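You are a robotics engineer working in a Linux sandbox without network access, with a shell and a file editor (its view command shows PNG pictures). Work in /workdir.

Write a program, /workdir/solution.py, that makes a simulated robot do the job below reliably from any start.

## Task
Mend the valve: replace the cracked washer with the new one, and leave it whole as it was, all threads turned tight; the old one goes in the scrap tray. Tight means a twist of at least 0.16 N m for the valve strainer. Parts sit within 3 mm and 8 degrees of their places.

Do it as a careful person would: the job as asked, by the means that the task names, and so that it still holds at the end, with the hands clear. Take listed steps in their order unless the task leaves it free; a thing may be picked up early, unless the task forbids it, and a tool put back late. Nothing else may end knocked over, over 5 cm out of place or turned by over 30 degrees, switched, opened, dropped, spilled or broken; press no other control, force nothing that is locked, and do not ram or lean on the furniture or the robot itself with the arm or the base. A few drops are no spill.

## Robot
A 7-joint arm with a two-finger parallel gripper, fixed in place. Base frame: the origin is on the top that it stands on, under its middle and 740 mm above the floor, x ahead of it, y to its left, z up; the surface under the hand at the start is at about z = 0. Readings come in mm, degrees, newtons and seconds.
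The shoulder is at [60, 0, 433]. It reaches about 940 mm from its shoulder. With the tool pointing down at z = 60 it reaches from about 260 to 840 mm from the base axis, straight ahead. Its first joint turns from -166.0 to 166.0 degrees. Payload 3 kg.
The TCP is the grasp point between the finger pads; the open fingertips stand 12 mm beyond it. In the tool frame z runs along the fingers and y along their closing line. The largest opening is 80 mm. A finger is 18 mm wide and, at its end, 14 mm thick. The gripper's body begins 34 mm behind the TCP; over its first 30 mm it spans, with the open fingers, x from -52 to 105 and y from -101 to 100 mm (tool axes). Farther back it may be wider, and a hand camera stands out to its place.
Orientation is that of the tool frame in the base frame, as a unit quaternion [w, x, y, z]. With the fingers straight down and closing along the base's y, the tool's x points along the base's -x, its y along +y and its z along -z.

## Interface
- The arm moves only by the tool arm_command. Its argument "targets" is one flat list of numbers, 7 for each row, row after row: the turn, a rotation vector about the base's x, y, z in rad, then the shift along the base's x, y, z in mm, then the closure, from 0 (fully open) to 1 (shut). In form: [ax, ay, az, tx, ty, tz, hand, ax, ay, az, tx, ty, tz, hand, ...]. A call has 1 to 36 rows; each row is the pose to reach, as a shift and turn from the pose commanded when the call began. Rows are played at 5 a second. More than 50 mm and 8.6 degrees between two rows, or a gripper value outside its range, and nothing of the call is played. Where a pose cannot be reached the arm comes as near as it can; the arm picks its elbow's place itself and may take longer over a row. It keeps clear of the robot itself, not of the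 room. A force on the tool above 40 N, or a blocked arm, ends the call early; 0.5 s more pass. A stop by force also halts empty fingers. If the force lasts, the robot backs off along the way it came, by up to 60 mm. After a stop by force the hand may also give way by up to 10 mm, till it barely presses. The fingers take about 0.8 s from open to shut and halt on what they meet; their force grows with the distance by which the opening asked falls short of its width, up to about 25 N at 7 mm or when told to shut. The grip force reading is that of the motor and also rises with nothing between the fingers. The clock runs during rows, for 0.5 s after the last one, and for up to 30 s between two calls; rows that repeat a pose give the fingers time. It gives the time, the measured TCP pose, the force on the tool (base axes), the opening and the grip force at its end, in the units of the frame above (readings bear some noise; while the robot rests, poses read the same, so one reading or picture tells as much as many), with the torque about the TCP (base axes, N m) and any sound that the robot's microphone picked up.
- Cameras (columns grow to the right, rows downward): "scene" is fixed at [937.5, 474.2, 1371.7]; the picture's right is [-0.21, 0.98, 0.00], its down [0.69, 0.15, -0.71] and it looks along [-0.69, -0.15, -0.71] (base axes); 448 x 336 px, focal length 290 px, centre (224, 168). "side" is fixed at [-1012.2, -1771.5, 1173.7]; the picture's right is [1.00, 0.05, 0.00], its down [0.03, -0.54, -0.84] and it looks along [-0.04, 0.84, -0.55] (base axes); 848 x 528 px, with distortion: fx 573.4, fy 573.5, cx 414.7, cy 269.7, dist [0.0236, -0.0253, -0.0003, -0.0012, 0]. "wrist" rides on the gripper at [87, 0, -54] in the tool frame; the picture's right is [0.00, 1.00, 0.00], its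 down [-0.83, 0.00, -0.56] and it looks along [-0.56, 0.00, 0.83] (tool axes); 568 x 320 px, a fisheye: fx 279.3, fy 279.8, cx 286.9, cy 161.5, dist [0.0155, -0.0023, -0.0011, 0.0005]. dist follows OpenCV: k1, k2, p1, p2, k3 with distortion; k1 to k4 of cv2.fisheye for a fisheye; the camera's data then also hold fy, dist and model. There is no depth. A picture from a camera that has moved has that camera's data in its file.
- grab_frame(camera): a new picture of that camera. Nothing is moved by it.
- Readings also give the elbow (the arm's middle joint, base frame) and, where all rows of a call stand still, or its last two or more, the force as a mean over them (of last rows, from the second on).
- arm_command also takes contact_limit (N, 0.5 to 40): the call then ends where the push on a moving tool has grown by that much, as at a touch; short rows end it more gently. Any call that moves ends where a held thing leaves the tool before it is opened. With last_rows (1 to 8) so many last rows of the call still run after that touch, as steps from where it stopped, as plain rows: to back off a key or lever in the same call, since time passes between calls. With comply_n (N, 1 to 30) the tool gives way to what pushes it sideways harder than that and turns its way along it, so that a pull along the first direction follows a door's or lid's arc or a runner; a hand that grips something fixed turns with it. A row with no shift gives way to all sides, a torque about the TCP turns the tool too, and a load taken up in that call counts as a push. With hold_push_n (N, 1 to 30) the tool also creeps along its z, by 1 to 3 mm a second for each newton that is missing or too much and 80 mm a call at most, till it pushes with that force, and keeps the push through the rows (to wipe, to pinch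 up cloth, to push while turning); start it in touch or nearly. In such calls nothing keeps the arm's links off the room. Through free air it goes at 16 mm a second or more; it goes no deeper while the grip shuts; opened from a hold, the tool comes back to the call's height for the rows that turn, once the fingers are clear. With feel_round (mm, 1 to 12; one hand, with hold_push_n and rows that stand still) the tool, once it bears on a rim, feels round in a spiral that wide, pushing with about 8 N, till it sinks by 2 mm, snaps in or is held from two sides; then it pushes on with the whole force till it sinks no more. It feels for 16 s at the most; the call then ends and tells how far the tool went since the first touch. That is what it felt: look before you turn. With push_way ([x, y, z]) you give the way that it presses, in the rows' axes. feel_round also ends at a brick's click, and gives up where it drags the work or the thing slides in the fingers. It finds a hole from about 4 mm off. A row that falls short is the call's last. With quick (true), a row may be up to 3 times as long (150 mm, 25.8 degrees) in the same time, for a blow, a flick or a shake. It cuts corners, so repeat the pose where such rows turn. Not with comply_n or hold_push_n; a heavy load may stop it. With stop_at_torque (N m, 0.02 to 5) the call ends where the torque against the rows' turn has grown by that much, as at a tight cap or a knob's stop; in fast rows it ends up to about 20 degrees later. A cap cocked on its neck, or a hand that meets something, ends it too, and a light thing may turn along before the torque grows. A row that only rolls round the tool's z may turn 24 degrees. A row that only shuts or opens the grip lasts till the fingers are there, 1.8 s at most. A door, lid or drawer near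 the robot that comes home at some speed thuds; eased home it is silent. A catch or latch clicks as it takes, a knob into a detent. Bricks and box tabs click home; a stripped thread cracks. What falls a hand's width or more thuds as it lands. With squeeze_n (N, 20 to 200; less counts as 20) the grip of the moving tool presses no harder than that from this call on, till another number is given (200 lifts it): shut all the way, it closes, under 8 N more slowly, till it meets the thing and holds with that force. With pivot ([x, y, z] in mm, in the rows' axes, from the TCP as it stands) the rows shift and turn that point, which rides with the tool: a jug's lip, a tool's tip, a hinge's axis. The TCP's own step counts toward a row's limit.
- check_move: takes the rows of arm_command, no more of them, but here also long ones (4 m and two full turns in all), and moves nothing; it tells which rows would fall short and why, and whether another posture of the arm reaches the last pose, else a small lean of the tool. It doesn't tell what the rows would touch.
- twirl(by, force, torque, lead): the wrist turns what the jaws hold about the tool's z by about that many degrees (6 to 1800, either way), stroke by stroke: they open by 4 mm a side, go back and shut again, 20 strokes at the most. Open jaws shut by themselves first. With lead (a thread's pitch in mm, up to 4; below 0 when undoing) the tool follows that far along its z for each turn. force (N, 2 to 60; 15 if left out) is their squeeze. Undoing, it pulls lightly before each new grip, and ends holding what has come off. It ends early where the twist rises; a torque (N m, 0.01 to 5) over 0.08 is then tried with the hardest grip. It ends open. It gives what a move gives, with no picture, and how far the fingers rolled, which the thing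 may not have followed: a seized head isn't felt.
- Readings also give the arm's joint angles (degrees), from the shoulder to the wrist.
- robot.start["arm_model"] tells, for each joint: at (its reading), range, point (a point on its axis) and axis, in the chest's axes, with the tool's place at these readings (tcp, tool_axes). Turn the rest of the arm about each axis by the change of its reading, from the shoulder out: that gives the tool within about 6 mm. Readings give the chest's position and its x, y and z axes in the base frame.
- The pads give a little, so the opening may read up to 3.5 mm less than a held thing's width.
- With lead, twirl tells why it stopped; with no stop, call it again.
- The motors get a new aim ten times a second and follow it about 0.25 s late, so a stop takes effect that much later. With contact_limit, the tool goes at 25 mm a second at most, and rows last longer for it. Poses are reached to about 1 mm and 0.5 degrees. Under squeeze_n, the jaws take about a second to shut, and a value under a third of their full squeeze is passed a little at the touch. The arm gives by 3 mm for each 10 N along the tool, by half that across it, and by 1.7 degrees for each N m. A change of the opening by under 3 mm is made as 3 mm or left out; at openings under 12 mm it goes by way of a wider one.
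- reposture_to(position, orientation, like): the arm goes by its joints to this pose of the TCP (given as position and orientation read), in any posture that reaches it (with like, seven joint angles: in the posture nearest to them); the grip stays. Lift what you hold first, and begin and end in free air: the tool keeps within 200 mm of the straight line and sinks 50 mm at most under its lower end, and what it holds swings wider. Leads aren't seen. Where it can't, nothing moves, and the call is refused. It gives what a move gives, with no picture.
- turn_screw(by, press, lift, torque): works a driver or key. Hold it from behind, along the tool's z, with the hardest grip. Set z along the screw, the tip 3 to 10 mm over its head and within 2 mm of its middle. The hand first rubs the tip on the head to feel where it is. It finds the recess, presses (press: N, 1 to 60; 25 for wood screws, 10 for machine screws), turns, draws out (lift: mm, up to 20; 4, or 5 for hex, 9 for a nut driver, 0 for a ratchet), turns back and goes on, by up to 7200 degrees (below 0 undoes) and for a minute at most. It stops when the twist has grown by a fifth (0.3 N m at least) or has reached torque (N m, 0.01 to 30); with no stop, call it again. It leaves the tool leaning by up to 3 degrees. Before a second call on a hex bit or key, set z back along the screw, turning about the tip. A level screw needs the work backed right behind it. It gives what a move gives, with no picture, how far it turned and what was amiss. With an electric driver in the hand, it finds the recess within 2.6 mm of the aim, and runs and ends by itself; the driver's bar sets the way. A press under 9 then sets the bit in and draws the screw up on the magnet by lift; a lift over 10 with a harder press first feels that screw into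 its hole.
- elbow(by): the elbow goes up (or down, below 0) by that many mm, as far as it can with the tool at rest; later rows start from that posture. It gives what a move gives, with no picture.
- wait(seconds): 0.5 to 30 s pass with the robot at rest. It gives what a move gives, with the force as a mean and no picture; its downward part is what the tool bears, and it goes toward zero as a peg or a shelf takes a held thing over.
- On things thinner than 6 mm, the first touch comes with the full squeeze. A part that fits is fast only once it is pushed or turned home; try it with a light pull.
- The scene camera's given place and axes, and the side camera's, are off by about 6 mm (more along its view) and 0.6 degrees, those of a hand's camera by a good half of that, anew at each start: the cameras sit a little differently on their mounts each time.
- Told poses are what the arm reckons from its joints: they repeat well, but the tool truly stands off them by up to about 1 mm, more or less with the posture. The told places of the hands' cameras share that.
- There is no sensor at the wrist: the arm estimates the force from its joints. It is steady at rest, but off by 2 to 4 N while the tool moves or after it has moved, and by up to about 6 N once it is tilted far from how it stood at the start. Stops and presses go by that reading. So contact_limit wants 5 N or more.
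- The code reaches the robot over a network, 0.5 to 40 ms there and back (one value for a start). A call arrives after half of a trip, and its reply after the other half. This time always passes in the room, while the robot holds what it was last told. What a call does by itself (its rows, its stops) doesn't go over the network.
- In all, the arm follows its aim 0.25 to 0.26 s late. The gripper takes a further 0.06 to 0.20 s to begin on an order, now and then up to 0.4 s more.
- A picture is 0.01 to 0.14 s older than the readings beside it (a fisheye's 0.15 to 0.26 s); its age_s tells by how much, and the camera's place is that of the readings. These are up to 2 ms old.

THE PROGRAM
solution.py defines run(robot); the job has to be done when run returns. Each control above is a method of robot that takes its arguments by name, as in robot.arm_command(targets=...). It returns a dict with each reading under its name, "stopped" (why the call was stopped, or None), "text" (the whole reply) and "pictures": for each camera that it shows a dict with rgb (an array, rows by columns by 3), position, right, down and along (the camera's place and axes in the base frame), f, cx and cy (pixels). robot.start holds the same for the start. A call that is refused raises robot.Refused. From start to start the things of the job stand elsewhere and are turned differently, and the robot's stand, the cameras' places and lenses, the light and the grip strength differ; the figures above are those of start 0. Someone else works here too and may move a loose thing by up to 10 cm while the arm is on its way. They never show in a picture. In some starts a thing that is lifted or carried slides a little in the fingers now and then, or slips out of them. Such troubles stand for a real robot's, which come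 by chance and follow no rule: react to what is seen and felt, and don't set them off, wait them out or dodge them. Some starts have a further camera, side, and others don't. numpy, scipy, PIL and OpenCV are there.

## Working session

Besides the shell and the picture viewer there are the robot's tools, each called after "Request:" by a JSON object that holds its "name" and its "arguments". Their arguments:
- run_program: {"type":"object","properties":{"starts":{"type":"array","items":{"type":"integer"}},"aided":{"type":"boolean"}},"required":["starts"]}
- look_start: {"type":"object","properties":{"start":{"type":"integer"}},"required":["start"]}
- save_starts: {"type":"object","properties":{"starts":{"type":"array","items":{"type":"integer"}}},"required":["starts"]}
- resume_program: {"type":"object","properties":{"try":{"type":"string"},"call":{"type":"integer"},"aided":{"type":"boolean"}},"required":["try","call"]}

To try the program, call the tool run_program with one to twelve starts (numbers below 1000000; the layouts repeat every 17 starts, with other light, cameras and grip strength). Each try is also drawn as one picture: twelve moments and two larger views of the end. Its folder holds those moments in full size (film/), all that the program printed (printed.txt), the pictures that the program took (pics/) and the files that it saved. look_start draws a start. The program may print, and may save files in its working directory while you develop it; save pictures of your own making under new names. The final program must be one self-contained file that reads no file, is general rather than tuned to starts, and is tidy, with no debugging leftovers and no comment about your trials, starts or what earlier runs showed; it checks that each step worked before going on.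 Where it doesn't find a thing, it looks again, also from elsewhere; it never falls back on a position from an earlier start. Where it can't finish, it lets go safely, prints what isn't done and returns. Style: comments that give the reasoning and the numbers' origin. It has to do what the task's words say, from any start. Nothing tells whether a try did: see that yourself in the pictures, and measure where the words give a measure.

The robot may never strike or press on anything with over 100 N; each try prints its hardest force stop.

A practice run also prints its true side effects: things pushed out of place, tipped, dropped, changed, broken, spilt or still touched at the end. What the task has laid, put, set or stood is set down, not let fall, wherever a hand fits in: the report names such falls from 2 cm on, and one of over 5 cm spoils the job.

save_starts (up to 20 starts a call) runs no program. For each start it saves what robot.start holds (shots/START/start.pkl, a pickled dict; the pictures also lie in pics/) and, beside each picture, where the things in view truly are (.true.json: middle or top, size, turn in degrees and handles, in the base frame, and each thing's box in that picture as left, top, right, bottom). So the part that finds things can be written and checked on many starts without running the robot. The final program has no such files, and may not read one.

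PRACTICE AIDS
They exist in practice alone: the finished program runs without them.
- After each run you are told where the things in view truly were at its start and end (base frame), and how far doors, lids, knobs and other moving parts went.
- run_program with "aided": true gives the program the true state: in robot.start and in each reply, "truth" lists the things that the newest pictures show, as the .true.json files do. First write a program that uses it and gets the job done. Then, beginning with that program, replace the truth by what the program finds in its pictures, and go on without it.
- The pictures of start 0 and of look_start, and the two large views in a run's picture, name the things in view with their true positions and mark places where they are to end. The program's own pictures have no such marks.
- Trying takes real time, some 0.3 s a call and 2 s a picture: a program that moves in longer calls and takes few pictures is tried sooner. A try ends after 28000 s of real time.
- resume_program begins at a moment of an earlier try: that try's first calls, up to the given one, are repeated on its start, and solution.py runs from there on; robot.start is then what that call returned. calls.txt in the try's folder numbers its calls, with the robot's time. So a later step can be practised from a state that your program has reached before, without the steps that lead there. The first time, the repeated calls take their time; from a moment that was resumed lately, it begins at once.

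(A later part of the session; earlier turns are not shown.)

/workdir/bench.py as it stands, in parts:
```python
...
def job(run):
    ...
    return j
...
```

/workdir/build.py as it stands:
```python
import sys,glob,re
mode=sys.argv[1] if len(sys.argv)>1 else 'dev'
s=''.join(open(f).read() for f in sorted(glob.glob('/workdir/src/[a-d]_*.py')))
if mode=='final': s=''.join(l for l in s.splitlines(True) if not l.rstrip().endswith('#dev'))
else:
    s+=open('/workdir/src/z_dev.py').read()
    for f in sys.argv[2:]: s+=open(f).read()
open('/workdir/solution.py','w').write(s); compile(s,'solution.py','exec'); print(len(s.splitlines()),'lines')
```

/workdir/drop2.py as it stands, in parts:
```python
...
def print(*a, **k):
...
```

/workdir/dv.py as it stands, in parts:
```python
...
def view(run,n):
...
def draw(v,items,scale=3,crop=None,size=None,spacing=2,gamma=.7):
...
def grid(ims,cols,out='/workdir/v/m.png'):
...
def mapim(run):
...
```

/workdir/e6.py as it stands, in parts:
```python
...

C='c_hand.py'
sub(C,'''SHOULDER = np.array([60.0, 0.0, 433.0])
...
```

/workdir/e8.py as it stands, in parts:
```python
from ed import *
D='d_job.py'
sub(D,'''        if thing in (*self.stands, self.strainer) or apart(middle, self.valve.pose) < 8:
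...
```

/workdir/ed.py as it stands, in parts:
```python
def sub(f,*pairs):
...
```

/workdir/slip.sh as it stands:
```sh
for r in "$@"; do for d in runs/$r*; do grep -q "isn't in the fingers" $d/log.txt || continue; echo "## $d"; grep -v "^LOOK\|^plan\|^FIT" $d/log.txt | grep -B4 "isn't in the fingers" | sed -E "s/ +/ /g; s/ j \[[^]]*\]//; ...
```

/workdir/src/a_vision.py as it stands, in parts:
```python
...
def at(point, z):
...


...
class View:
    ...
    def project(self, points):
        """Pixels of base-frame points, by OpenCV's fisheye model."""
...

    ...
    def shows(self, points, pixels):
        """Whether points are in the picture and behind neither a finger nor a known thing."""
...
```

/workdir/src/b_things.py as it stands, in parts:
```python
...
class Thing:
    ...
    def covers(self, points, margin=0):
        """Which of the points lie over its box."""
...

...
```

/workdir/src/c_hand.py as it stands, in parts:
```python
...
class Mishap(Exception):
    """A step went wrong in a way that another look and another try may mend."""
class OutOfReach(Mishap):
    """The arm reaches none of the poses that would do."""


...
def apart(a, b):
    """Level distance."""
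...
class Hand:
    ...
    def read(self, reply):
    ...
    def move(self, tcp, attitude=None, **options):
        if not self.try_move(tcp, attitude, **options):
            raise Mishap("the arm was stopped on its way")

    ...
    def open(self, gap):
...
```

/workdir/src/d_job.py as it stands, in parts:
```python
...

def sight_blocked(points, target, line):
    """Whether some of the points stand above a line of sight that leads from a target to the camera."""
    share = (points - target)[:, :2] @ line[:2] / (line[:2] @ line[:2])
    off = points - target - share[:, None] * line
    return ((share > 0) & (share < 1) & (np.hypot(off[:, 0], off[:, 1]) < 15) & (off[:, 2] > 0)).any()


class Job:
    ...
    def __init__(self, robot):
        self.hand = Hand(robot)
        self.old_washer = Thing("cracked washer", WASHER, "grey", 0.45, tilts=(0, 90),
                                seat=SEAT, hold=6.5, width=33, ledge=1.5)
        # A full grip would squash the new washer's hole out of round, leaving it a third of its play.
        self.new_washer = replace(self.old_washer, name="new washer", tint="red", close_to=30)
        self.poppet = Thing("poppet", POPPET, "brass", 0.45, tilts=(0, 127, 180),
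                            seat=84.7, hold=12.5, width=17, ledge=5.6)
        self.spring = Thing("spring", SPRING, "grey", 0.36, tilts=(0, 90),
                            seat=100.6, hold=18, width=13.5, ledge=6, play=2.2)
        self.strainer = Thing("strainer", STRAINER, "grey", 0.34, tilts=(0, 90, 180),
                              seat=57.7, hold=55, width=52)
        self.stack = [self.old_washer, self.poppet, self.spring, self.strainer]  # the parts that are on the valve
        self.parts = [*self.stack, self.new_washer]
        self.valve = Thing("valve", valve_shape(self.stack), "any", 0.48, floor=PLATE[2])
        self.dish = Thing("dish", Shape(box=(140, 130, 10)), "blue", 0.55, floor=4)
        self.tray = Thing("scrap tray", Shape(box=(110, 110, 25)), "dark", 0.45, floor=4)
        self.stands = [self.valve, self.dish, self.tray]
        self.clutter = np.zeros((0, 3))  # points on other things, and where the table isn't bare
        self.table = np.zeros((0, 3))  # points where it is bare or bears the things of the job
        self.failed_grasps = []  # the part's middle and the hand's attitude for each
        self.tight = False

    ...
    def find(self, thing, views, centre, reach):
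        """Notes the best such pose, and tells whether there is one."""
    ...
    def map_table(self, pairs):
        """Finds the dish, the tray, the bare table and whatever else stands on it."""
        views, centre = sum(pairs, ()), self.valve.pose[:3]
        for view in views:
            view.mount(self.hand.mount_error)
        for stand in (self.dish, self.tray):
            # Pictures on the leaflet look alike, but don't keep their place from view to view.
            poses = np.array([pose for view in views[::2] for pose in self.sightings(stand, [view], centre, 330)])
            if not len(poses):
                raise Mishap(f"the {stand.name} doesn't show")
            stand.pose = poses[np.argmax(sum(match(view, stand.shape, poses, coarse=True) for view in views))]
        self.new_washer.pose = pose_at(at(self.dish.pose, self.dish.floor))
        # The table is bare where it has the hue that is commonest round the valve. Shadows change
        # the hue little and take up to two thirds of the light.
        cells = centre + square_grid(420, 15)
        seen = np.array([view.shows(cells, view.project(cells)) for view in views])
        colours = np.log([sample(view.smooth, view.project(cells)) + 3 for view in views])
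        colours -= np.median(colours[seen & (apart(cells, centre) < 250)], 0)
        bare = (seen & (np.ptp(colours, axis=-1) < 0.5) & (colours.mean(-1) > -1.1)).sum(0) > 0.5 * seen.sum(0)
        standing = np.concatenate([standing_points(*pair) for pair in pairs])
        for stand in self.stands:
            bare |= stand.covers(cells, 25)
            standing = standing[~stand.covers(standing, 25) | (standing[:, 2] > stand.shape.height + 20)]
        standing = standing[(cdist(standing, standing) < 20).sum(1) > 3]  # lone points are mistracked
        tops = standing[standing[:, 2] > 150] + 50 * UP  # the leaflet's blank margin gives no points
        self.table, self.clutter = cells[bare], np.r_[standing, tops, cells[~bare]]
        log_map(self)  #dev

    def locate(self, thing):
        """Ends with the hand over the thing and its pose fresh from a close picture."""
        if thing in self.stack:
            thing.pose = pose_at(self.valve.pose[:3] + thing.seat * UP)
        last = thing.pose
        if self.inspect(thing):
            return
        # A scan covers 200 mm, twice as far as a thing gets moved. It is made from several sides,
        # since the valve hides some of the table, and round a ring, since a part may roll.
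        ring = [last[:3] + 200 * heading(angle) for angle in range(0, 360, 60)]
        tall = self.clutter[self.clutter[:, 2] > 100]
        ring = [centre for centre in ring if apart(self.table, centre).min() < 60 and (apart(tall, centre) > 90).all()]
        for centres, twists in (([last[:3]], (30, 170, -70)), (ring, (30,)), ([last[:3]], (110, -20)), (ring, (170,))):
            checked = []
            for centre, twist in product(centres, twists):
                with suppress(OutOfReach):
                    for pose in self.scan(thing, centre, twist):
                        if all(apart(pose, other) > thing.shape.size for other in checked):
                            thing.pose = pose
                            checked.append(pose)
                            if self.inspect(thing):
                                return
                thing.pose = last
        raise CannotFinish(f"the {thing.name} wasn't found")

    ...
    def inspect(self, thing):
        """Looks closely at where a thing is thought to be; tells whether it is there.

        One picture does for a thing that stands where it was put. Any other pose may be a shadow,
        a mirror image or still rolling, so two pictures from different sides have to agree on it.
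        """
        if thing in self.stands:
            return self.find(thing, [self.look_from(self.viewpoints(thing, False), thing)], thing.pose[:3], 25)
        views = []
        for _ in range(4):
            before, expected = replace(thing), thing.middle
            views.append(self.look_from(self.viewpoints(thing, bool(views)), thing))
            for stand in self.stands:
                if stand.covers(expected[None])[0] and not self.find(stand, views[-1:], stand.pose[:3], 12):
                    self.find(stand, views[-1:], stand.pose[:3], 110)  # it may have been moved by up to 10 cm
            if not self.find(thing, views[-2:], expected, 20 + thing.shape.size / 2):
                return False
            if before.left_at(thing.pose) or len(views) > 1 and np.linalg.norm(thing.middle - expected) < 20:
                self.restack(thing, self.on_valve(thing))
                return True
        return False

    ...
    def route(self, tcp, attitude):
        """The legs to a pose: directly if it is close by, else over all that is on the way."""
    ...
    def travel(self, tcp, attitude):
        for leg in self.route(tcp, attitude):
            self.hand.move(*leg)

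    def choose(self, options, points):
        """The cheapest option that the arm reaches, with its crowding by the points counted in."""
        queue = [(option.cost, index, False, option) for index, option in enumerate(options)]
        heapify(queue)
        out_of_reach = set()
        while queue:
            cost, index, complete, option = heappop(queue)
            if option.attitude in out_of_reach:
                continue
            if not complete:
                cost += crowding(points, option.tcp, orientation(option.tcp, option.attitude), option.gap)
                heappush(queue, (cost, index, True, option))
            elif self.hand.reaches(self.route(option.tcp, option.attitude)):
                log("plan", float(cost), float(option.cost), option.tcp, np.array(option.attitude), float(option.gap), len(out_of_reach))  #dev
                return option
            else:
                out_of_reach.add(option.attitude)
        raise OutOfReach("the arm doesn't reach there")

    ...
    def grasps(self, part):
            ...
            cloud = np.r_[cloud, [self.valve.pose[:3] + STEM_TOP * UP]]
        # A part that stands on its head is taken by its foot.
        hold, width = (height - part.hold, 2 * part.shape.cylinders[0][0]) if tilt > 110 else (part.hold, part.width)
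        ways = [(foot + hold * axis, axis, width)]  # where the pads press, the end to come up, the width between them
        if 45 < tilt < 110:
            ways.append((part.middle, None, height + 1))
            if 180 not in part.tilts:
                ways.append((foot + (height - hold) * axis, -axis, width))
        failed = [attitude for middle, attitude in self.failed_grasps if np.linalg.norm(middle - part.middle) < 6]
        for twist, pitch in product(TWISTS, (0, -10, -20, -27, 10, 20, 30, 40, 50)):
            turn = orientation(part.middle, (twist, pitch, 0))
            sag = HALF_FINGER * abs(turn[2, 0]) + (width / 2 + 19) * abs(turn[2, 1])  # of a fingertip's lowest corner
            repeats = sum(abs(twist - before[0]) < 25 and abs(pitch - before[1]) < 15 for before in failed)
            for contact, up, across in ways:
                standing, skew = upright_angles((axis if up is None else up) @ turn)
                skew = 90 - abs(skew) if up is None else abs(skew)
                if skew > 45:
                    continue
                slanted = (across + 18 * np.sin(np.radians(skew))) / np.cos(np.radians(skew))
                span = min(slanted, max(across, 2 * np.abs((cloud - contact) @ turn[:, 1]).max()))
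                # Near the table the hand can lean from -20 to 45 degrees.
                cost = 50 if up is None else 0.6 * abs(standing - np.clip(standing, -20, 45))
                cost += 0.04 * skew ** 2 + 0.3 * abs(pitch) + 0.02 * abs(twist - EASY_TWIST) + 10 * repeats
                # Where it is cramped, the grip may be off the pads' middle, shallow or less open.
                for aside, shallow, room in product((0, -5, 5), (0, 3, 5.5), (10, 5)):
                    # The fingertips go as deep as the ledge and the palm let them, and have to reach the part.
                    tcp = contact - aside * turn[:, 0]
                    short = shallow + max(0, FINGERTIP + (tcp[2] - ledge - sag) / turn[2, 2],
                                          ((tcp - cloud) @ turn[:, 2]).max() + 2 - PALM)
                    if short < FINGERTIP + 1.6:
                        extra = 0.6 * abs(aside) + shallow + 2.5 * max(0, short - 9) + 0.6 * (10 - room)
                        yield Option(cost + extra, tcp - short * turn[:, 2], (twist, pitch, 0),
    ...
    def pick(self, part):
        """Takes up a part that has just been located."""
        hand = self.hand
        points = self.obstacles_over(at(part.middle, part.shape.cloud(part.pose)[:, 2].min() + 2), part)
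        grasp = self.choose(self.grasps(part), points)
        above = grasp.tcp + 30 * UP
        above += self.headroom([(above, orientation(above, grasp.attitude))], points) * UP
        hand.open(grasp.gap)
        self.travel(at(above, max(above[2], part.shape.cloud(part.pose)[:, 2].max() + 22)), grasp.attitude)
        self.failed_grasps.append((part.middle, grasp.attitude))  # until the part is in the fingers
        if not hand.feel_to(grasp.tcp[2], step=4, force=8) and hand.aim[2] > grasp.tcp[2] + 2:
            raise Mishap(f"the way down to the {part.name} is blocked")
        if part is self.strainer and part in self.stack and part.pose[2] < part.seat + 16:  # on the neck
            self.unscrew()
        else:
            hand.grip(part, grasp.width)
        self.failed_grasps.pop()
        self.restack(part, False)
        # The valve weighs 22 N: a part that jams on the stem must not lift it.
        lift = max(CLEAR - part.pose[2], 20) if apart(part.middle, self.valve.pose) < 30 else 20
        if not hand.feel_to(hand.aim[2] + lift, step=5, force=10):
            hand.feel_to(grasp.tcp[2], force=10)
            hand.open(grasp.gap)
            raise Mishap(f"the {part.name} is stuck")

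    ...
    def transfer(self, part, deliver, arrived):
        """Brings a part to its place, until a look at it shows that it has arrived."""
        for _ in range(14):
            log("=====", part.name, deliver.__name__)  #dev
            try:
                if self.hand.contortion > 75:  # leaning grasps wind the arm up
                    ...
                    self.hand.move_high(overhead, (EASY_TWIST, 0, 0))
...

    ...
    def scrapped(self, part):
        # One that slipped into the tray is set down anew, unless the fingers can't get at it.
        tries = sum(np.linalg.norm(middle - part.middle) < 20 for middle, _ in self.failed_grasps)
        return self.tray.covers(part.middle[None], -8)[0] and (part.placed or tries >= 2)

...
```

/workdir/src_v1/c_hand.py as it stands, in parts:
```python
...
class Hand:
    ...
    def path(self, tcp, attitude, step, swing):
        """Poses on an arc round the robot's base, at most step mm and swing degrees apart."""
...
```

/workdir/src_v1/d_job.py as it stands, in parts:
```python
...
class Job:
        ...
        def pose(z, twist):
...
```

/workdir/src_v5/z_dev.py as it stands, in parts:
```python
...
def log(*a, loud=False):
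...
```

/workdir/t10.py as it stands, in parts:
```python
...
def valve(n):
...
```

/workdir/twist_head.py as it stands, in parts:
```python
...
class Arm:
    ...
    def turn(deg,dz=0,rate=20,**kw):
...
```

```bash
cd /workdir && cat > tl.sh <<'E'
# tl.sh RUN STEP : condensed from the first line of a step
sed -n "/^===== $2/,\$p" runs/$1/log.txt | grep -E "^(FIT|plan [0-9]{2,}|MIS|=====|reposture|FORCED|STOP)|passed its limit" | grep -v "valve 0" | sed -E "s/ +/ /g; s/([0-9]{2})\.[0-9]*/\1/g; s/\[('[a-z]+'(, )?)+\] //; s/\[ /[/g; s/ \]/]/g; s/ F \[.*limit at/ LIMIT/; s/ \(the read.*//; s/^(FIT [0-9]+) ([a-z ]+ [0-9.-]+) \[[^]]*\] (tilt [0-9.]+ mid)/\1 \2 \3/; s/strainer/str/g" | cut -c1-75
E
sh tl.sh 040_start19 "strainer fit" | head -48; echo; sh tl.sh 040_start127 "strainer fit" | head -60
```

```text
===== str fit
FIT 35 str 0.5 tilt 90 mid [82 473 25] OK
FIT 36 str 0.47 tilt 90 mid [82 473 25] OK
plan 37 37 [100 469 28] [80 10 0] 62 0
plan 11 11 [40 455 61] [30 80 0.] 63 0
FORCED DROP str [100 469 171] row 3 of 5 valve off 141
MISHAP the str isn't in the fingers
===== str fit
FIT 37 str 0.38 tilt 179 mid [99 459 36] OK
FIT 38 str 0.39 tilt 179 mid [99 459 36] OK
plan 74 74 [99 459 54] [-40 -27 0] 61 0
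MISHAP the arm was stopped on its way
===== str fit
FIT 39 str 0.42 tilt 179 mid [99 458 36] OK
FIT 40 str 0.4 tilt 179 mid [99 459 36] OK
plan 74 74 [99 458 55] [-40 -27 0] 61 0
MISHAP the arm was stopped on its way
===== str fit
FIT 41 str 0.42 tilt 179 mid [99 458 36] OK
FIT 42 str 0.4 tilt 179 mid [99 458 36] OK
plan 74 74 [99 458 54] [-40 -27 0] 61 0
MISHAP the arm was stopped on its way
===== str fit
FIT 43 str 0.42 tilt 179 mid [99 458 36] OK
FIT 44 str 0.4 tilt 179 mid [99 458 36] OK
plan 74 74 [99 458 54] [-40 -27 0] 61 0
MISHAP the arm was stopped on its way
===== str fit
FIT 45 str 0.42 tilt 179 mid [99 459 36] OK
FIT 46 str 0.4 tilt 179 mid [99 459 36] OK
plan 74 74 [99 458 54] [-40 -27 0] 61 0
MISHAP the arm was stopped on its way
===== str fit
FIT 47 str 0.41 tilt 179 mid [99 458 36] OK
FIT 48 str 0.4 tilt 179 mid [99 458 36] OK
plan 74 74 [99 458 54] [-40 -27 0] 61 0
MISHAP the arm was stopped on its way
===== str fit
FIT 49 str 0.4 tilt 179 mid [99 458 36] OK
FIT 50 str 0.4 tilt 179 mid [99 459 36] OK
plan 74 74 [99 458 54] [-40 -27 0] 61 0
MISHAP the arm was stopped on its way
===== str fit
FIT 51 str 0.41 tilt 179 mid [99 458 36] OK
FIT 52 str 0.39 tilt 179 mid [99 459 36] OK
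plan 74 74 [99 458 54] [-40 -27 0] 61 0
MISHAP the arm was stopped on its way
===== str fit

===== str fit
FIT 36 str 0.68 tilt 90 mid [367 319 25] OK
FIT 37 str 0.65 tilt 90 mid [367 319 25] OK
plan 41 30 [383 328 25] [160 0 0] 63 0
FORCED DROP str [383 328 107] row 1 of 5 valve off 125
MISHAP the str isn't in the fingers
===== str fit
FIT 38 str 0.14 tilt 76 mid [407 235 52] no
FIT 39 str 0.28 tilt 20 mid [423 222 109] OK
FIT 40 str 0.28 tilt 89 mid [442 218 44] no
FIT 41 str 0.34 tilt 89 mid [454 196 26] no
FIT 41 str 0.34 tilt 48 mid [493 131 43] OK
FIT 42 str 0.16 tilt 90 mid [439 217 44] no
FIT 43 str 0.45 tilt 42 mid [563 379 49] OK
FIT 44 dish 0.92 tilt 0.0 mid [561 359 2.7] no
FIT 44 dish 0.92 tilt 0.0 mid [561 359 2.7] no
FIT 44 str 0.36 tilt 45 mid [559 376 48] OK
FIT 45 dish 0.91 tilt 0.0 mid [559 359 3.9] OK
FIT 45 str 0.12 tilt 45 mid [571 356 48] no
plan 11 11 [630 205 107] [-40 0 0] 72 0
FIT 46 str 0.18 tilt 89 mid [667 115 25] no
FIT 47 str 0.38 tilt 41 mid [582 370 48] no
FIT 48 str 0.2 tilt 41 mid [132 395 46] no
FIT 49 str 0.17 tilt 90 mid [57 384 25] no
FIT 50 str 0.3 tilt 0.32 mid [310 94 40] OK
FIT 51 scrap tray 0.48 tilt 0.0 mid [332 74 10] OK
FIT 51 str 0.33 tilt 45 mid [331 104 48] no
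FIT 52 str 0.26 tilt 90 mid [416 203 44] no
FIT 53 str 0.33 tilt 45 mid [461 272 44] OK
FIT 54 str 0.22 tilt 90 mid [448 229 44] no
FIT 55 str 0.45 tilt 45 mid [534 -35 44] OK
plan 10 8.75 [523 2.77 220] [-70 0 0] 72 0
FIT 56 str 0.16 tilt 42 mid [536 -40 39] no
plan 15 13 [676 -83 267] [110 0 0] 72 3
FIT 57 str 0.11 tilt 90 mid [633 -90 25] no
FIT 58 str 0.42 tilt 14 mid [494 351 46] no
FIT 58 str 0.25 tilt 90 mid [417 208 44] OK
plan 10 10 [397 173 200] [30 0 0] 72 0
FIT 59 str 0.25 tilt 90 mid [340 120 25] no
FIT 60 str 0.36 tilt 20 mid [341 153 43] OK
FIT 61 str 0.19 tilt 90 mid [402 184 44] no
FIT 62 str 0.08 tilt 89 mid [380 177 25] no
FIT 63 str 0.31 tilt 45 mid [391 181 44] no
FIT 63 str 0.29 tilt 90 mid [798 152 25] OK
 t 1030 p [839, 153, 228] LIMIT 44 N
MISHAP the arm was stopped on its way
===== str fit
FIT 64 str 0.1 tilt 90 mid [815 121 25] no
FIT 65 str 0.29 tilt 90 mid [760 -69 25] OK
FIT 66 str 0.27 tilt 45 mid [808 -78 44] no
 t 1068 p [840, -34, 150] LIMIT 48 N
MISHAP the arm was stopped on its way
===== str fit
 t 1071 p [837, -34, 150] LIMIT 67 N
MISHAP the arm was stopped on its way
===== str fit
 t 1073 p [837, -35, 151] LIMIT 45 N
MISHAP the arm was stopped on its way
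===== str fit
 t 1076 p [837, -34, 151] LIMIT 44 N
```

```bash
cd /workdir && grep -A9 "^FIT 40 str" runs/040_start19/log.txt | sed -E "s/ +/ /g; s/ Tz [-0-9.]*//" | cut -c1-260; echo; grep -A16 "^FIT 66 str" runs/040_start127/log.txt | sed -E "s/ +/ /g; s/ Tz [-0-9.]*//" | cut -c1-130; grep -E "^FIT (39|4[0-9]|5[0-9]) valve" runs/040_start127/log.txt | cut -c1-45 | head -5; python - <<'E'
import cv2,glob
from dv import *
f=sorted(glob.glob('runs/040_start127/film/*')); print([os.path.basename(x) for x in f][-4:])
a=cv2.imread('runs/040_start127/film.png'); print(a.shape)
m=mapim('040_start127')
h=a.shape[0]
b=a[int(h*.55):]; b=cv2.resize(b,(int(b.shape[1]*450/b.shape[0]),450))
cv2.imwrite('v/m.png',np.hstack([b,m]))
E
```

```text
FIT 40 strainer 0.4 [ 99.16 458.8 73.21] tilt 179.68 ['grey', 'grey'] mid [ 99.1 459. 36.6] OK
plan 74.37 74.37 [ 99.12 458.89 55.01] [-40 -27 0] 61.69 0
open 61.69
 t 520.0 p [99.1, 459.1, 118.5] F [0.5, -0.4, 0.2] gap 61.4 0.0 j [ 74 26 9 142 -15 13 31] 
move [ 99.1 458.94 200. ] [-20 0 0] 
 t 521.2 p [99.7, 458.3, 200.1] F [-0.9, 0.6, -0.8] gap 61.4 0.0 j [ 67 12 16 145 -8 24 25] 
move [ 99.12 458.89 200. ] [-40 -27 0] 
 t 522.7 p [99.0, 459.1, 200.4] F [1.1, 0.4, -0.7] gap 61.4 0.0 j [117 14 -36 146 -83 8 120] 
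move [ 99.12 458.89 95.36] [-40 -27 0] 
 t 523.8 p [99.0, 459.4, 182.5] F [0.9, 0.0, -0.5] gap 61.4 0.2 j [138 26 -56 145 -74 -4 118] ["out of reach, approached as far as the arm can: row 1 (row 1: the arm would meet the robot's body; short by 18.0 mm and 0.0 degrees)"]

FIT 66 strainer 0.27 [824.92 -58.16 18.24] tilt 45.0 ['grey'] mid [808.6 -78.3 44.1] no
plan 3.15 3.0 [835.45 -34.42 118.2 ] [80 0 0] 72.1 0
move [ 756.45 -108.86 200. ] [90 0 0] 
 t 1065.5 p [756.2, -108.6, 198.8] F [-0.3, 0.0, -0.4] gap 72.1 0.2 j [-13 44 5 89 -5 47 -87] 
move [835.45 -34.42 200. ] [80 0 0] 
 t 1067.0 p [836.6, -33.8, 200.3] F [-0.4, -0.2, 0.7] gap 72.1 0.1 j [ -5 60 5 60 -5 61 -78] 
move [835.45 -34.42 118.2 ] [80 0 0] 
 t 1068.3 p [840.4, -34.7, 150.1] F [0.2, 0.2, 0.5] gap 68.6 0.1 j [ -5 64 4 59 -5 55 -77] ['stopped in row 3: the force on the to
MISHAP the arm was stopped on its way
move [840.4 -34.7 200. ] [79.47 0.19 -1.9 ] 
 t 1069.6 p [839.8, -34.4, 198.8] F [-1.5, -0.1, -1.0] gap 72.1 0.0 j [ -5 60 5 60 -5 59 -78] 
===== strainer fit
plan 3.15 3.0 [835.45 -34.42 118.2 ] [80 0 0] 72.1 0
move [835.45 -34.42 118.2 ] [80 0 0] 
 t 1071.0 p [837.9, -34.4, 150.0] F [-1.6, 0.9, -0.2] gap 72.1 0.0 j [ -5 63 4 62 -6 53 -77] ['stopped in row 3: the force on the 
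MISHAP the arm was stopped on its way
move [837.9 -34.4 200. ] [79.52 0.58 -2.76] 
FIT 39 valve 0.72 [437.7  216.28  -0.77] tilt
FIT 40 valve 0.6 [436.39 215.76   0.83] tilt 
FIT 41 valve 0.63 [437.81 215.75  -0.37] tilt
FIT 43 valve 0.14 [469.96 259.56  -0.01] tilt
FIT 49 valve 0.32 [450.8  219.36   0.04] tilt
['08_675s.png', '09_818s.png', '10_964s.png', '11_1101s.png']
(1000, 1280, 3)
```

View /workdir/v/m.png

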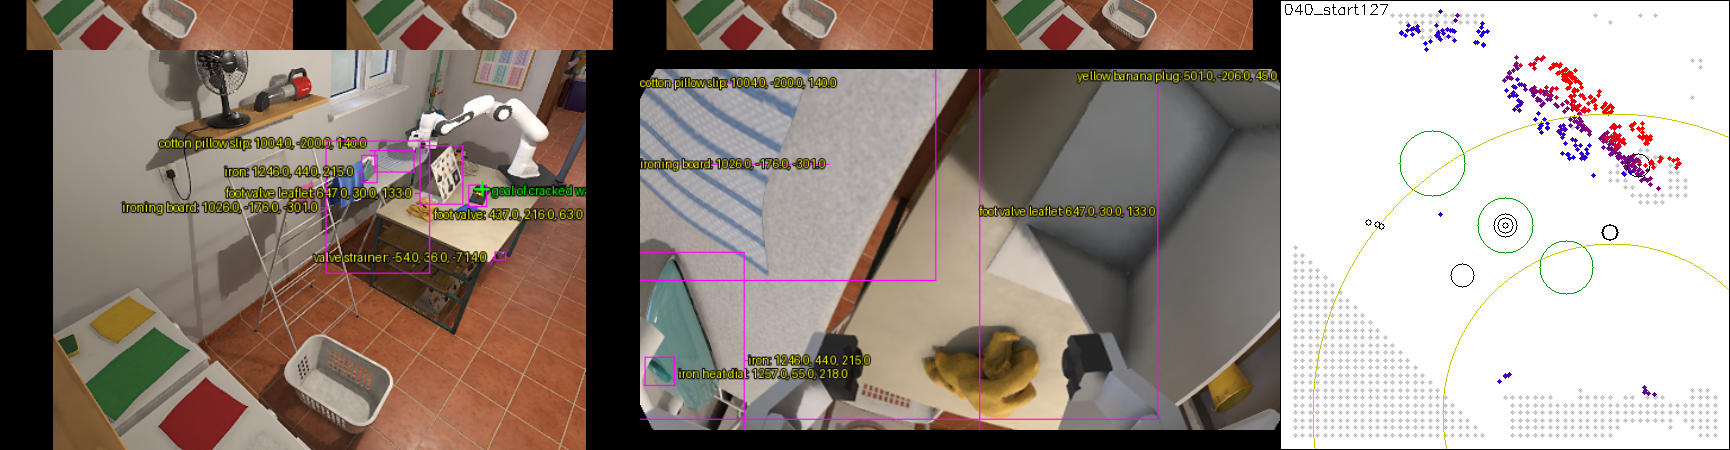

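```bash
cd /workdir && cat > e9.py <<'E'
from ed import *
D='d_job.py'
sub('c_hand.py','''            raise Mishap("the arm was stopped on its way")''','''            raise OutOfReach("the arm was stopped on its way")''',
'"""The arm reaches none of the poses that would do."""','"""The arm doesn\'t get where it should."""')
sub(D,'''        self.failed_grasps = []  # the part's middle and the hand's attitude for each
''','''        self.failures = []  # the TCP and the attitude of each pose that failed in the present step
''',
'''    share = (points - target)[:, :2] @ line[:2] / (line[:2] @ line[:2])
''','''    share = (points - target)[:, :2] @ line[:2] / (line[:2] @ line[:2] + 1e-9)
''',
'def sight_blocked(points, target, line):','def sight_blocked(points, target, line, width=15):',
'off[:, 1]) < 15)','off[:, 1]) < width)',
'''        self.table, self.clutter = cells[bare], np.r_[standing, tops, cells[~bare]]
''','''        # What is behind the leaflet hasn't been seen, so the hand has to stay away from there.
        bare &= [not sight_blocked(tops, cell, at(centre, 0) - cell, 30) for cell in cells]
        self.table, self.clutter = cells[bare], np.r_[standing, tops, cells[~bare]]
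''',
'''        if self.inspect(thing):
            return
        # A scan''','''        with suppress(OutOfReach):
            if self.inspect(thing):
                return
        # A scan''',
'''                if stand.covers(expected[None])[0] and not self.find(stand, views[-1:], stand.pose[:3], 12):
                    self.find(stand, views[-1:], stand.pose[:3], 110)  # it may have been moved by up to 10 cm
''','''                gone = stand.covers(expected[None])[0] and not self.find(stand, views[-1:], stand.pose[:3], 12)
                if gone and thing.placed:
                    self.find(stand, views[-1:], stand.pose[:3], 110)  # it may have been moved by up to 10 cm
''',
'''        for leg in self.route(tcp, attitude):
            self.hand.move(*leg)
''','''        self.failures.append((tcp, attitude))  # until the hand is there
        for leg in self.route(tcp, attitude):
            self.hand.move(*leg)
        self.failures.pop()

    def repeats(self, option):
        """How often a pose like the option's, or one on the way down to it, has failed."""
        return sum(apart(tcp, option.tcp) < 12 and option.tcp[2] < tcp[2] + 10
                   and abs(option.attitude[0] - twist) < 25 and abs(option.attitude[1] - pitch) < 15
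                   for tcp, (twist, pitch, _) in self.failures)
''',
'''with its crowding by the points counted in."""''','''with failures and its crowding by the points counted in."""''',
'''                heappush(queue, (cost, index, True, option))
''','''                heappush(queue, (cost + 10 * self.repeats(option), index, True, option))
''',
'''        failed = [attitude for middle, attitude in self.failed_grasps if np.linalg.norm(middle - part.middle) < 6]
''','',
'''            repeats = sum(abs(twist - before[0]) < 25 and abs(pitch - before[1]) < 15 for before in failed)
''','',
' + 10 * repeats\n','\n',
'''        self.failed_grasps.append((part.middle, grasp.attitude))  # until the part is in the fingers
''','',
'''        hand.open(grasp.gap)
        self.travel(''','''        hand.open(grasp.gap)
        self.failures.append((grasp.tcp, grasp.attitude))  # until the part is in the fingers
        self.travel(''',
'self.failed_grasps.pop()','self.failures.pop()',
'''        tries = sum(np.linalg.norm(middle - part.middle) < 20 for middle, _ in self.failed_grasps)
''','''        tries = sum(np.linalg.norm(tcp - part.middle) < 25 for tcp, _ in self.failures)
''',
'''        for _ in range(14):
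''','''        self.failures = []
        for _ in range(14):
''')
E
python e9.py; grep -n failed_grasps src/*; awk 'length>120 && !/#dev/ {print FILENAME": "FNR": "length}' src/[a-d]*.py; cat > t35.py <<'E'
from bench import *
ims=[]
for d in sorted(glob.glob('runs/036*')+glob.glob('runs/037*'))[:15:2]+['runs/040_start127','runs/040_start129']:
    run=os.path.basename(d); j=job(run); c=j.clutter; st=c[c[:,2]>0]
    n=next(k for k in range(len(st),0,-1) if k+(st[:k,2]>150).sum()==len(st)); tops=st[n:]
    o=j.valve.pose[:3]; im=mapim(run)
    for cell in j.table:
        if sight_blocked(tops,cell,at(o,0)-cell,30): cv2.circle(im,(int(225-(cell[1]-o[1])/2),int(225-(cell[0]-o[0])/2)),1,(0,150,255),-1)
    ims.append(cv2.resize(im,(260,260),interpolation=cv2.INTER_AREA))
grid(ims,5)
E
python t35.py
```

```text
(no output)
```

View /workdir/v/m.png

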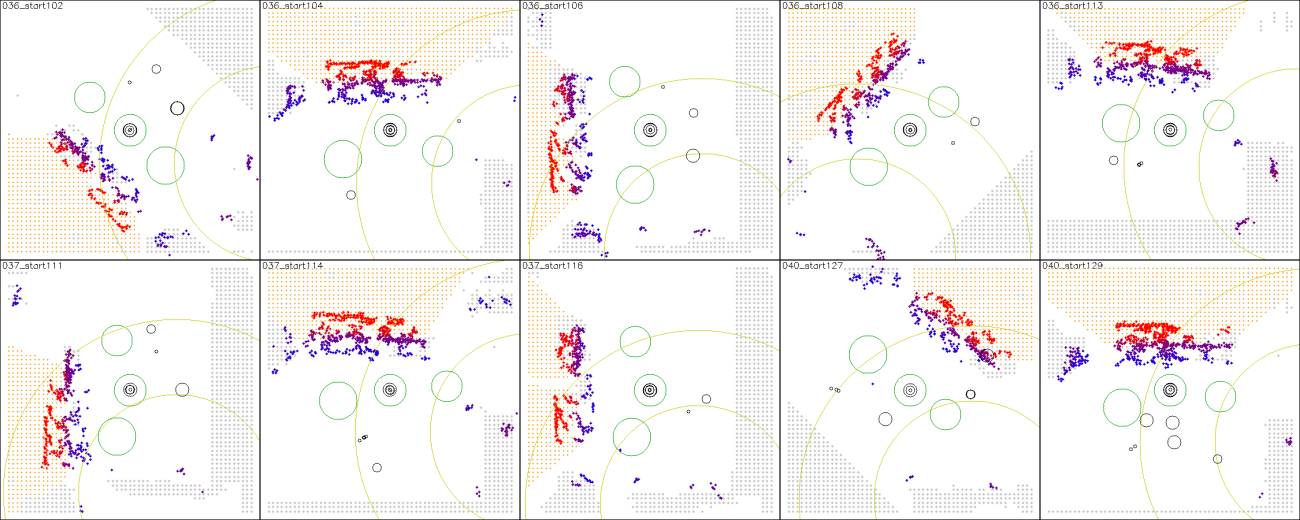

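```bash
cd /workdir && python - <<'E'
from dv import *
R=[]
for f in sorted(glob.glob('runs/0[234]*/map.pkl')):
    c,ps,e=pickle.load(open(f,'rb')); t=c[c[:,2]>150]
    if len(t): R.append((apart(t,ps[0]).min().round(),apart(c[c[:,2]>0],ps[0]).min().round(),f[5:17]))
print(len(R),[(float(a),float(b),c) for a,b,c in sorted(R)[:4]])
E
python build.py dev drop2.py
```

```text
56 [(13.0, 13.0, '035_start22/'), (161.0, 99.0, '037_start118'), (163.0, 81.0, '028_start16/'), (164.0, 95.0, '038_start121')]
1540 lines
```

Request:
{"name": "run_program", "arguments": {"starts": [19,127,130,131,132,133]}}

```text
start 19: the program ran to its end; ended at 626 s after 311 calls; force stops 0; side effects: none; picture: runs/041_start19/film.png
truly, at the start (base frame, mm): foot valve middle [242.0, 484.0, 63.0], turned -106.0 degrees; new washer middle [142.0, 646.0, 9.0], turned 178.0 degrees; valve strainer middle [242.0, 484.0, 95.0], turned -106.0 degrees; scrap tray inside top [168.0, 320.0, 4.0], turned -83.0 degrees; foot valve leaflet middle [436.0, 503.0, 133.0], turned -87.0 degrees; scrap tray middle [168.0, 320.0, 13.0], turned -83.0 degrees; yellow banana plug middle [500.0, 209.0, 45.0], turned -90.0 degrees; blue banana plug middle [500.0, 168.0, 45.0], turned -90.0 degrees; valve parts dish middle [142.0, 646.0, 5.0], turned -92.0 degrees; red banana plug middle [500.0, 127.0, 45.0], turned -90.0 degrees; yellow test lead middle [397.0, 106.0, 13.0]; red test lead middle [391.0, 86.0, 18.0]; black banana plug middle [500.0, 86.0, 45.0], turned -90.0 degrees
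truly, at the end (base frame, mm): foot valve middle [242.0, 484.0, 63.0], turned -106.0 degrees; new washer middle [241.0, 483.0, 81.0], turned 164.0 degrees; valve poppet middle [53.0, 241.0, 8.0], turned -77.0 degrees; valve spring middle [2.0, 618.0, 13.0], turned -69.0 degrees; valve strainer middle [16.0, 469.0, 37.0], turned -179.0 degrees; cracked washer middle [167.0, 321.0, 9.0], turned -76.0 degrees; scrap tray inside top [168.0, 320.0, 4.0], turned -83.0 degrees; valve parts dish middle [142.0, 646.0, 5.0], turned -92.0 degrees; scrap tray middle [168.0, 320.0, 13.0], turned -83.0 degrees
Stopped: the poppet wasn't found. Not done: refit the poppet, refit the spring, screw the strainer tight.

start 127: the program ran to its end; ended at 626 s after 366 calls; force stops 0; side effects: none; picture: runs/041_start127/film.png
truly, at the start (base frame, mm): foot valve middle [437.0, 216.0, 63.0], turned -124.0 degrees; new washer middle [561.0, 360.0, 9.0], turned 127.0 degrees; valve strainer middle [437.0, 216.0, 95.0], turned -124.0 degrees; scrap tray inside top [351.0, 95.0, 4.0], turned -133.0 degrees; scrap tray middle [351.0, 95.0, 13.0], turned -133.0 degrees
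truly, at the end (base frame, mm): foot valve middle [436.0, 215.0, 63.0], turned -127.0 degrees; new washer middle [436.0, 214.0, 80.0], turned 119.0 degrees; valve strainer middle [436.0, 215.0, 95.0], turned 8.0 degrees; cracked washer middle [350.0, 93.0, 9.0], turned -137.0 degrees; scrap tray inside top [351.0, 95.0, 4.0], turned -133.0 degrees; scrap tray middle [351.0, 95.0, 13.0], turned -133.0 degrees; valve parts dish middle [561.0, 360.0, 5.0], turned -143.0 degrees; foot valve leaflet middle [648.0, 31.0, 133.0], turned -128.0 degrees
truly, parts that move: pink sewing box left lid wing turns from 90 (shut) to 0 (open) degrees: 0 at the start, 0 to 0 on the way, 0 at the end; pink sewing box lid turns from 90 (shut) to 0 (open) degrees: 0 at the start, 0 to 0 on the way, 0 at the end; pink sewing box right lid wing turns from 90 (shut) to 0 (open) degrees: 0 at the start, 0 to 0 on the way, 0 at the end; pink sewing box lid flap turns from 90 (shut) to 0 (open) degrees: 0 at the start, 0 to 0 on the way, 0 at the end
The valve is mended.

start 130: the program ran to its end; ended at 675 s after 364 calls; force stops 0; side effects: none; picture: runs/041_start130/film.png
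truly, at the start (base frame, mm): foot valve middle [188.0, 439.0, 63.0], turned -73.0 degrees; new washer middle [209.0, 608.0, 9.0], turned 172.0 degrees; valve strainer middle [188.0, 439.0, 95.0], turned -73.0 degrees; scrap tray inside top [237.0, 271.0, 4.0], turned -102.0 degrees; foot valve leaflet middle [432.0, 487.0, 133.0], turned -95.0 degrees; yellow banana plug middle [550.0, 158.0, 45.0], turned -90.0 degrees; blue banana plug middle [550.0, 117.0, 45.0], turned -90.0 degrees; red banana plug middle [550.0, 76.0, 45.0], turned -90.0 degrees; black banana plug middle [550.0, 35.0, 45.0], turned -90.0 degrees; yellow test lead middle [447.0, 56.0, 13.0]; scrap tray middle [237.0, 271.0, 13.0], turned -102.0 degrees; red test lead middle [441.0, 35.0, 18.0]; red banana plug middle [550.0, -6.0, 45.0], turned -90.0 degrees; homework circuit board middle [610.0, 15.0, 62.0], turned -90.0 degrees; blue test lead middle [447.0, 15.0, 14.0]; yellow banana plug middle [550.0, -47.0, 45.0], turned -90.0 degrees
truly, at the end (base frame, mm): foot valve middle [187.0, 439.0, 63.0], turned -75.0 degrees; new washer middle [188.0, 438.0, 80.0], turned 176.0 degrees; valve strainer middle [187.0, 439.0, 95.0], turned -81.0 degrees; cracked washer middle [238.0, 270.0, 9.0], turned -100.0 degrees; scrap tray inside top [237.0, 271.0, 4.0], turned -102.0 degrees; foot valve leaflet middle [432.0, 487.0, 133.0], turned -95.0 degrees; scrap tray middle [237.0, 271.0, 13.0], turned -102.0 degrees; valve parts dish middle [209.0, 608.0, 5.0], turned -98.0 degrees
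The valve is mended.

start 131: the program ran to its end; ended at 686 s after 390 calls; force stops 0; side effects: none; picture: runs/041_start131/film.png
truly, at the start (base frame, mm): foot valve middle [207.0, 480.0, 63.0], turned -68.0 degrees; new washer middle [173.0, 659.0, 9.0], turned -178.0 degrees; valve strainer middle [207.0, 480.0, 95.0], turned -68.0 degrees; scrap tray inside top [221.0, 282.0, 4.0], turned -93.0 degrees; yellow banana plug middle [500.0, 209.0, 45.0], turned -90.0 degrees; blue banana plug middle [500.0, 168.0, 45.0], turned -90.0 degrees; red banana plug middle [500.0, 127.0, 45.0], turned -90.0 degrees; black banana plug middle [500.0, 86.0, 45.0], turned -90.0 degrees; homework circuit board middle [560.0, 65.0, 62.0], turned -90.0 degrees; red banana plug middle [500.0, 44.0, 45.0], turned -90.0 degrees; yellow test lead middle [397.0, 106.0, 13.0]; yellow banana plug middle [500.0, 4.0, 45.0], turned -90.0 degrees; red test lead middle [391.0, 86.0, 18.0]; blue test lead middle [397.0, 65.0, 14.0]; blue banana plug middle [500.0, -38.0, 45.0], turned -90.0 degrees; black test lead middle [394.0, 4.0, 18.0]
truly, at the end (base frame, mm): foot valve middle [206.0, 480.0, 63.0], turned -71.0 degrees; new washer middle [206.0, 479.0, 80.0], turned 176.0 degrees; valve strainer middle [206.0, 480.0, 95.0], turned -27.0 degrees; cracked washer middle [222.0, 279.0, 9.0], turned -81.0 degrees; scrap tray inside top [221.0, 282.0, 4.0], turned -93.0 degrees; foot valve leaflet middle [415.0, 546.0, 133.0], turned -93.0 degrees; valve parts dish middle [173.0, 659.0, 5.0], turned -88.0 degrees; scrap tray middle [221.0, 282.0, 13.0], turned -93.0 degrees
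truly, parts that move: pink sewing box left back ear turns from 90 (shut) to 0 (open) degrees: 0 at the start, 0 to 0 on the way, 0 at the end; pink sewing box back wall turns from 90 (shut) to 0 (open) degrees: -0 at the start, -0 to -0 on the way, -0 at the end; pink sewing box right back ear turns from 90 (shut) to 0 (open) degrees: 0 at the start, 0 to 0 on the way, 0 at the end; pink sewing box left lid wing turns from 90 (shut) to 0 (open) degrees: 0 at the start, 0 to 0 on the way, 0 at the end; pink sewing box lid turns from 90 (shut) to 0 (open) degrees: 0 at the start, 0 to 0 on the way, 0 at the end; pink sewing box right lid wing turns from 90 (shut) to 0 (open) degrees: 0 at the start, 0 to 0 on the way, 0 at the end
The valve is mended.

start 132: the program ran to its end; ended at 634 s after 362 calls; force stops 0; side effects: none; picture: runs/041_start132/film.png
truly, at the start (base frame, mm): foot valve middle [466.0, 275.0, 63.0], turned -20.0 degrees; new washer middle [291.0, 178.0, 9.0], turned -104.0 degrees; valve strainer middle [466.0, 275.0, 95.0], turned -20.0 degrees; scrap tray inside top [627.0, 275.0, 4.0], turned -23.0 degrees; scrap tray middle [627.0, 275.0, 13.0], turned -23.0 degrees; foot valve leaflet middle [458.0, 479.0, 133.0], turned -5.0 degrees; valve parts dish middle [291.0, 178.0, 5.0], turned -14.0 degrees
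truly, at the end (base frame, mm): foot valve middle [465.0, 276.0, 63.0], turned -20.0 degrees; new washer middle [465.0, 275.0, 80.0], turned -104.0 degrees; valve strainer middle [465.0, 276.0, 95.0], turned -42.0 degrees; cracked washer middle [629.0, 277.0, 9.0], turned -38.0 degrees; scrap tray inside top [627.0, 275.0, 4.0], turned -23.0 degrees; foot valve leaflet middle [458.0, 479.0, 133.0], turned -5.0 degrees; scrap tray middle [627.0, 275.0, 13.0], turned -23.0 degrees; valve parts dish middle [290.0, 179.0, 5.0], turned -13.0 degrees
The valve is mended.

start 133: the program ran to its end; ended at 981 s after 406 calls; force stops 0; side effects: valve strainer on the floor; picture: runs/041_start133/film.png
truly, at the start (base frame, mm): foot valve middle [453.0, 168.0, 63.0], turned -36.0 degrees; new washer middle [290.0, 230.0, 9.0], turned -90.0 degrees; valve strainer middle [453.0, 168.0, 95.0], turned -36.0 degrees; scrap tray inside top [618.0, 218.0, 4.0], turned 18.0 degrees; foot valve leaflet middle [474.0, 448.0, 133.0], turned 0.0 degrees; yellow fish t-shirt middle [72.0, 426.0, 32.0], its own corners (two of the hem, then the upper outer ends) [[81.0, 408.0, 21.0], [87.0, 429.0, 1.0], [12.0, 445.0, 1.0], [177.0, 450.0, 8.0]], the middle of its top edge [76.0, 488.0, 1.0], 19% lying open; valve parts dish middle [290.0, 230.0, 5.0], turned 0.0 degrees
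truly, at the end (base frame, mm): foot valve middle [453.0, 168.0, 63.0], turned -36.0 degrees; new washer middle [454.0, 168.0, 80.0], turned -112.0 degrees; valve poppet middle [454.0, 168.0, 93.0], turned -37.0 degrees; valve spring middle [453.0, 168.0, 113.0], turned -47.0 degrees; valve strainer middle [1650.0, -358.0, -714.0], turned 38.0 degrees; cracked washer middle [619.0, 218.0, 9.0], turned -38.0 degrees; scrap tray inside top [618.0, 218.0, 4.0], turned 18.0 degrees; scrap tray middle [618.0, 218.0, 13.0], turned 18.0 degrees
Stopped: the strainer wasn't found. Not done: screw the strainer tight.
```

```bash
cd /workdir && grep -E "^FIT [0-9]+ poppet" runs/041_start19/log.txt | head -2 | cut -c1-70; sed -n '/^===== poppet fit/,$p' runs/041_start19/log.txt | grep -E "^(FIT|plan|MIS|=====)|out of reach" | grep -v "valve 0" | sed -E "s/ +/ /g; s/([0-9]{2})\.[0-9]*/\1/g; s/ F \[.* j / j /; s/approached as far as the arm can//" | cut -c1-150 | head -24
```

```text
FIT 20 poppet 0.64 [241.47 483.53  84.37] tilt 0.14 ['brass'] mid [241
FIT 22 poppet 0.74 [ 16.58 318.09  -0.04] tilt 0.08 ['brass'] mid [ 16
===== poppet fit
plan 0.0 0.0 [ 16 318 70] [30 0 0] 44 0
FIT 30 poppet 0.73 [ 16 318 -0.03] tilt 0.08 ['brass'] mid [ 16 318 7.9] OK
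plan 0.0 0.0 [ 16 318 17] [30 0 0] 27 0
MISHAP the poppet isn't in the fingers
===== poppet fit
plan 0.0 0.0 [ 17 318 70] [30 0 0] 29 0
FIT 31 poppet 0.03 [ 31 277 0. ] tilt 0.01 ['grey'] mid [ 31 277 8. ] no
plan 4.0 4.0 [ 17 318 200 ] [30 10 0] 80 0
FIT 32 poppet 0.85 [ 52 240 15] tilt 179 ['brass'] mid [ 52 240 7.9] OK
plan 0.2 0.2 [ 52 240 70] [20 0 0] 29 1
FIT 33 poppet 0.04 [ 14 280 16] tilt 127 ['grey'] mid [ 15 274 11] no
plan 4.0 4.0 [ 17 318 200 ] [170 10 0] 80 0
FIT 34 poppet 0.8 [ 50 249 15] tilt 179 ['brass'] mid [ 50 249 7.9] OK
plan 4.0 4.0 [217 318 200 ] [30 10 0] 80 0
FIT 35 poppet 0.75 [ 60 241 15] tilt 179 ['brass'] mid [ 60 241 7.9] OK
plan 0.2 0.2 [ 60 241 70] [20 0 0] 29 1
FIT 36 poppet 0.03 [ 26 265 16] tilt 127 ['grey'] mid [ 20 267 11] no
plan 10 10 [225 512 137] [30 0 0] 29 0
FIT 37 poppet 0.33 [230 505 35] tilt 126 ['red'] mid [224 507 30] no
plan 4.0 4.0 [117 491 200 ] [30 10 0] 80 0
FIT 38 poppet 0.45 [261 501 35] tilt 127 ['red'] mid [260 508 30] no
plan 4.0 4.0 [-82 491 200 ] [30 10 0] 80 0
FIT 39 poppet 0.39 [ 86 679 20] tilt 127 ['blue'] mid [ 88 686 15] no
```

```bash
cd /workdir && python - <<'E'
from dv import *
r='041_start19'
ims=[draw(view(r,n),[],1) for n in (32,5)]
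cv2.imwrite('v/m.png',np.hstack(ims+[cv2.resize(mapim(r),(320,320),interpolation=cv2.INTER_AREA)]))
E
```

```text
(no output)
```

View /workdir/v/m.png

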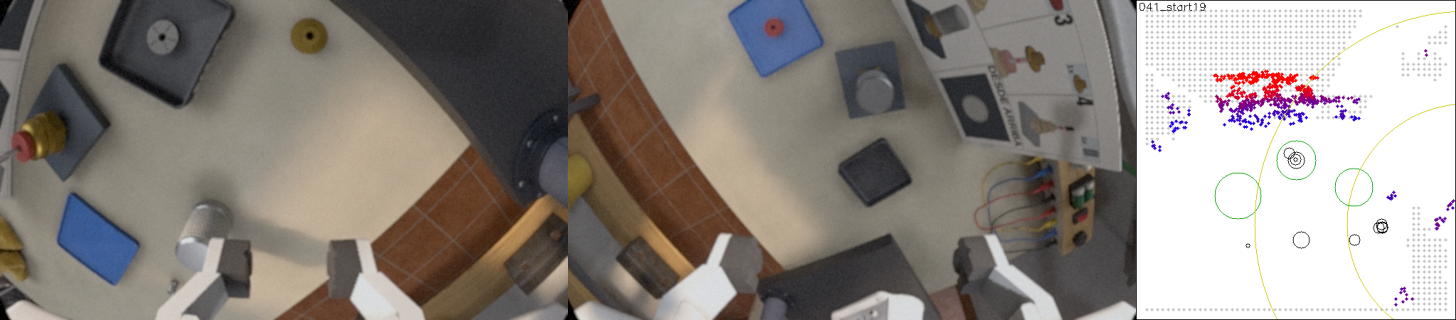

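```bash
cd /workdir && python - <<'E'
from bench import *
r='041_start19'
v=view(r,33); print(v.tcp,v.turn[:,2],v.eye,v.gap)
j=job(r); p=np.array([[53,241,0.],[53,241,8]]); print(v.project(p),v.shows(p,v.project(p)),cdist(p,j.table).min(1))
cv2.imwrite('v/m.png',np.hstack([draw(view(r,n),[],1) for n in (33,30)]))
E
grep -B12 -m1 "poppet isn't" runs/041_start19/log.txt | grep -v "^FIT\|^LOOK\|^plan" | sed -E "s/ +/ /g; s/ j \[[^]]*\]//; s/ Tz [-0-9.]*//" | cut -c1-100
```

```text
[ 51.9 240.9  70.5] [-0.   -0.06 -1.  ] [ 85.38 163.32 130.77] 29.9
[[284.1  169.18]
 [284.31 177.32]] [ True  True] [ 7.06 10.67]
 t 375.8 p [16.8, 318.4, 70.2] F [-0.4, 0.0, 0.0] gap 44.6 0.0 
open 27.01
 t 378.8 p [16.8, 318.4, 70.2] F [-0.3, 0.0, 0.0] gap 26.7 0.1 
move [ 16.82 318.13 47.57] [30 0 0] 
 t 379.5 p [17.4, 317.7, 47.6] F [-0.7, -1.1, -0.1] gap 26.7 0.0 
move [ 16.82 318.13 17.57] [30 0 0] {'contact_limit': 8}
 t 381.6 p [17.2, 318.2, 17.9] F [-0.1, 0.3, -0.2] gap 26.7 0.0 
open 0.0
 t 382.9 p [17.2, 318.1, 17.9] F [-0.1, 0.4, -0.2] gap 0.0 18.0 
MISHAP the poppet isn't in the fingers
```

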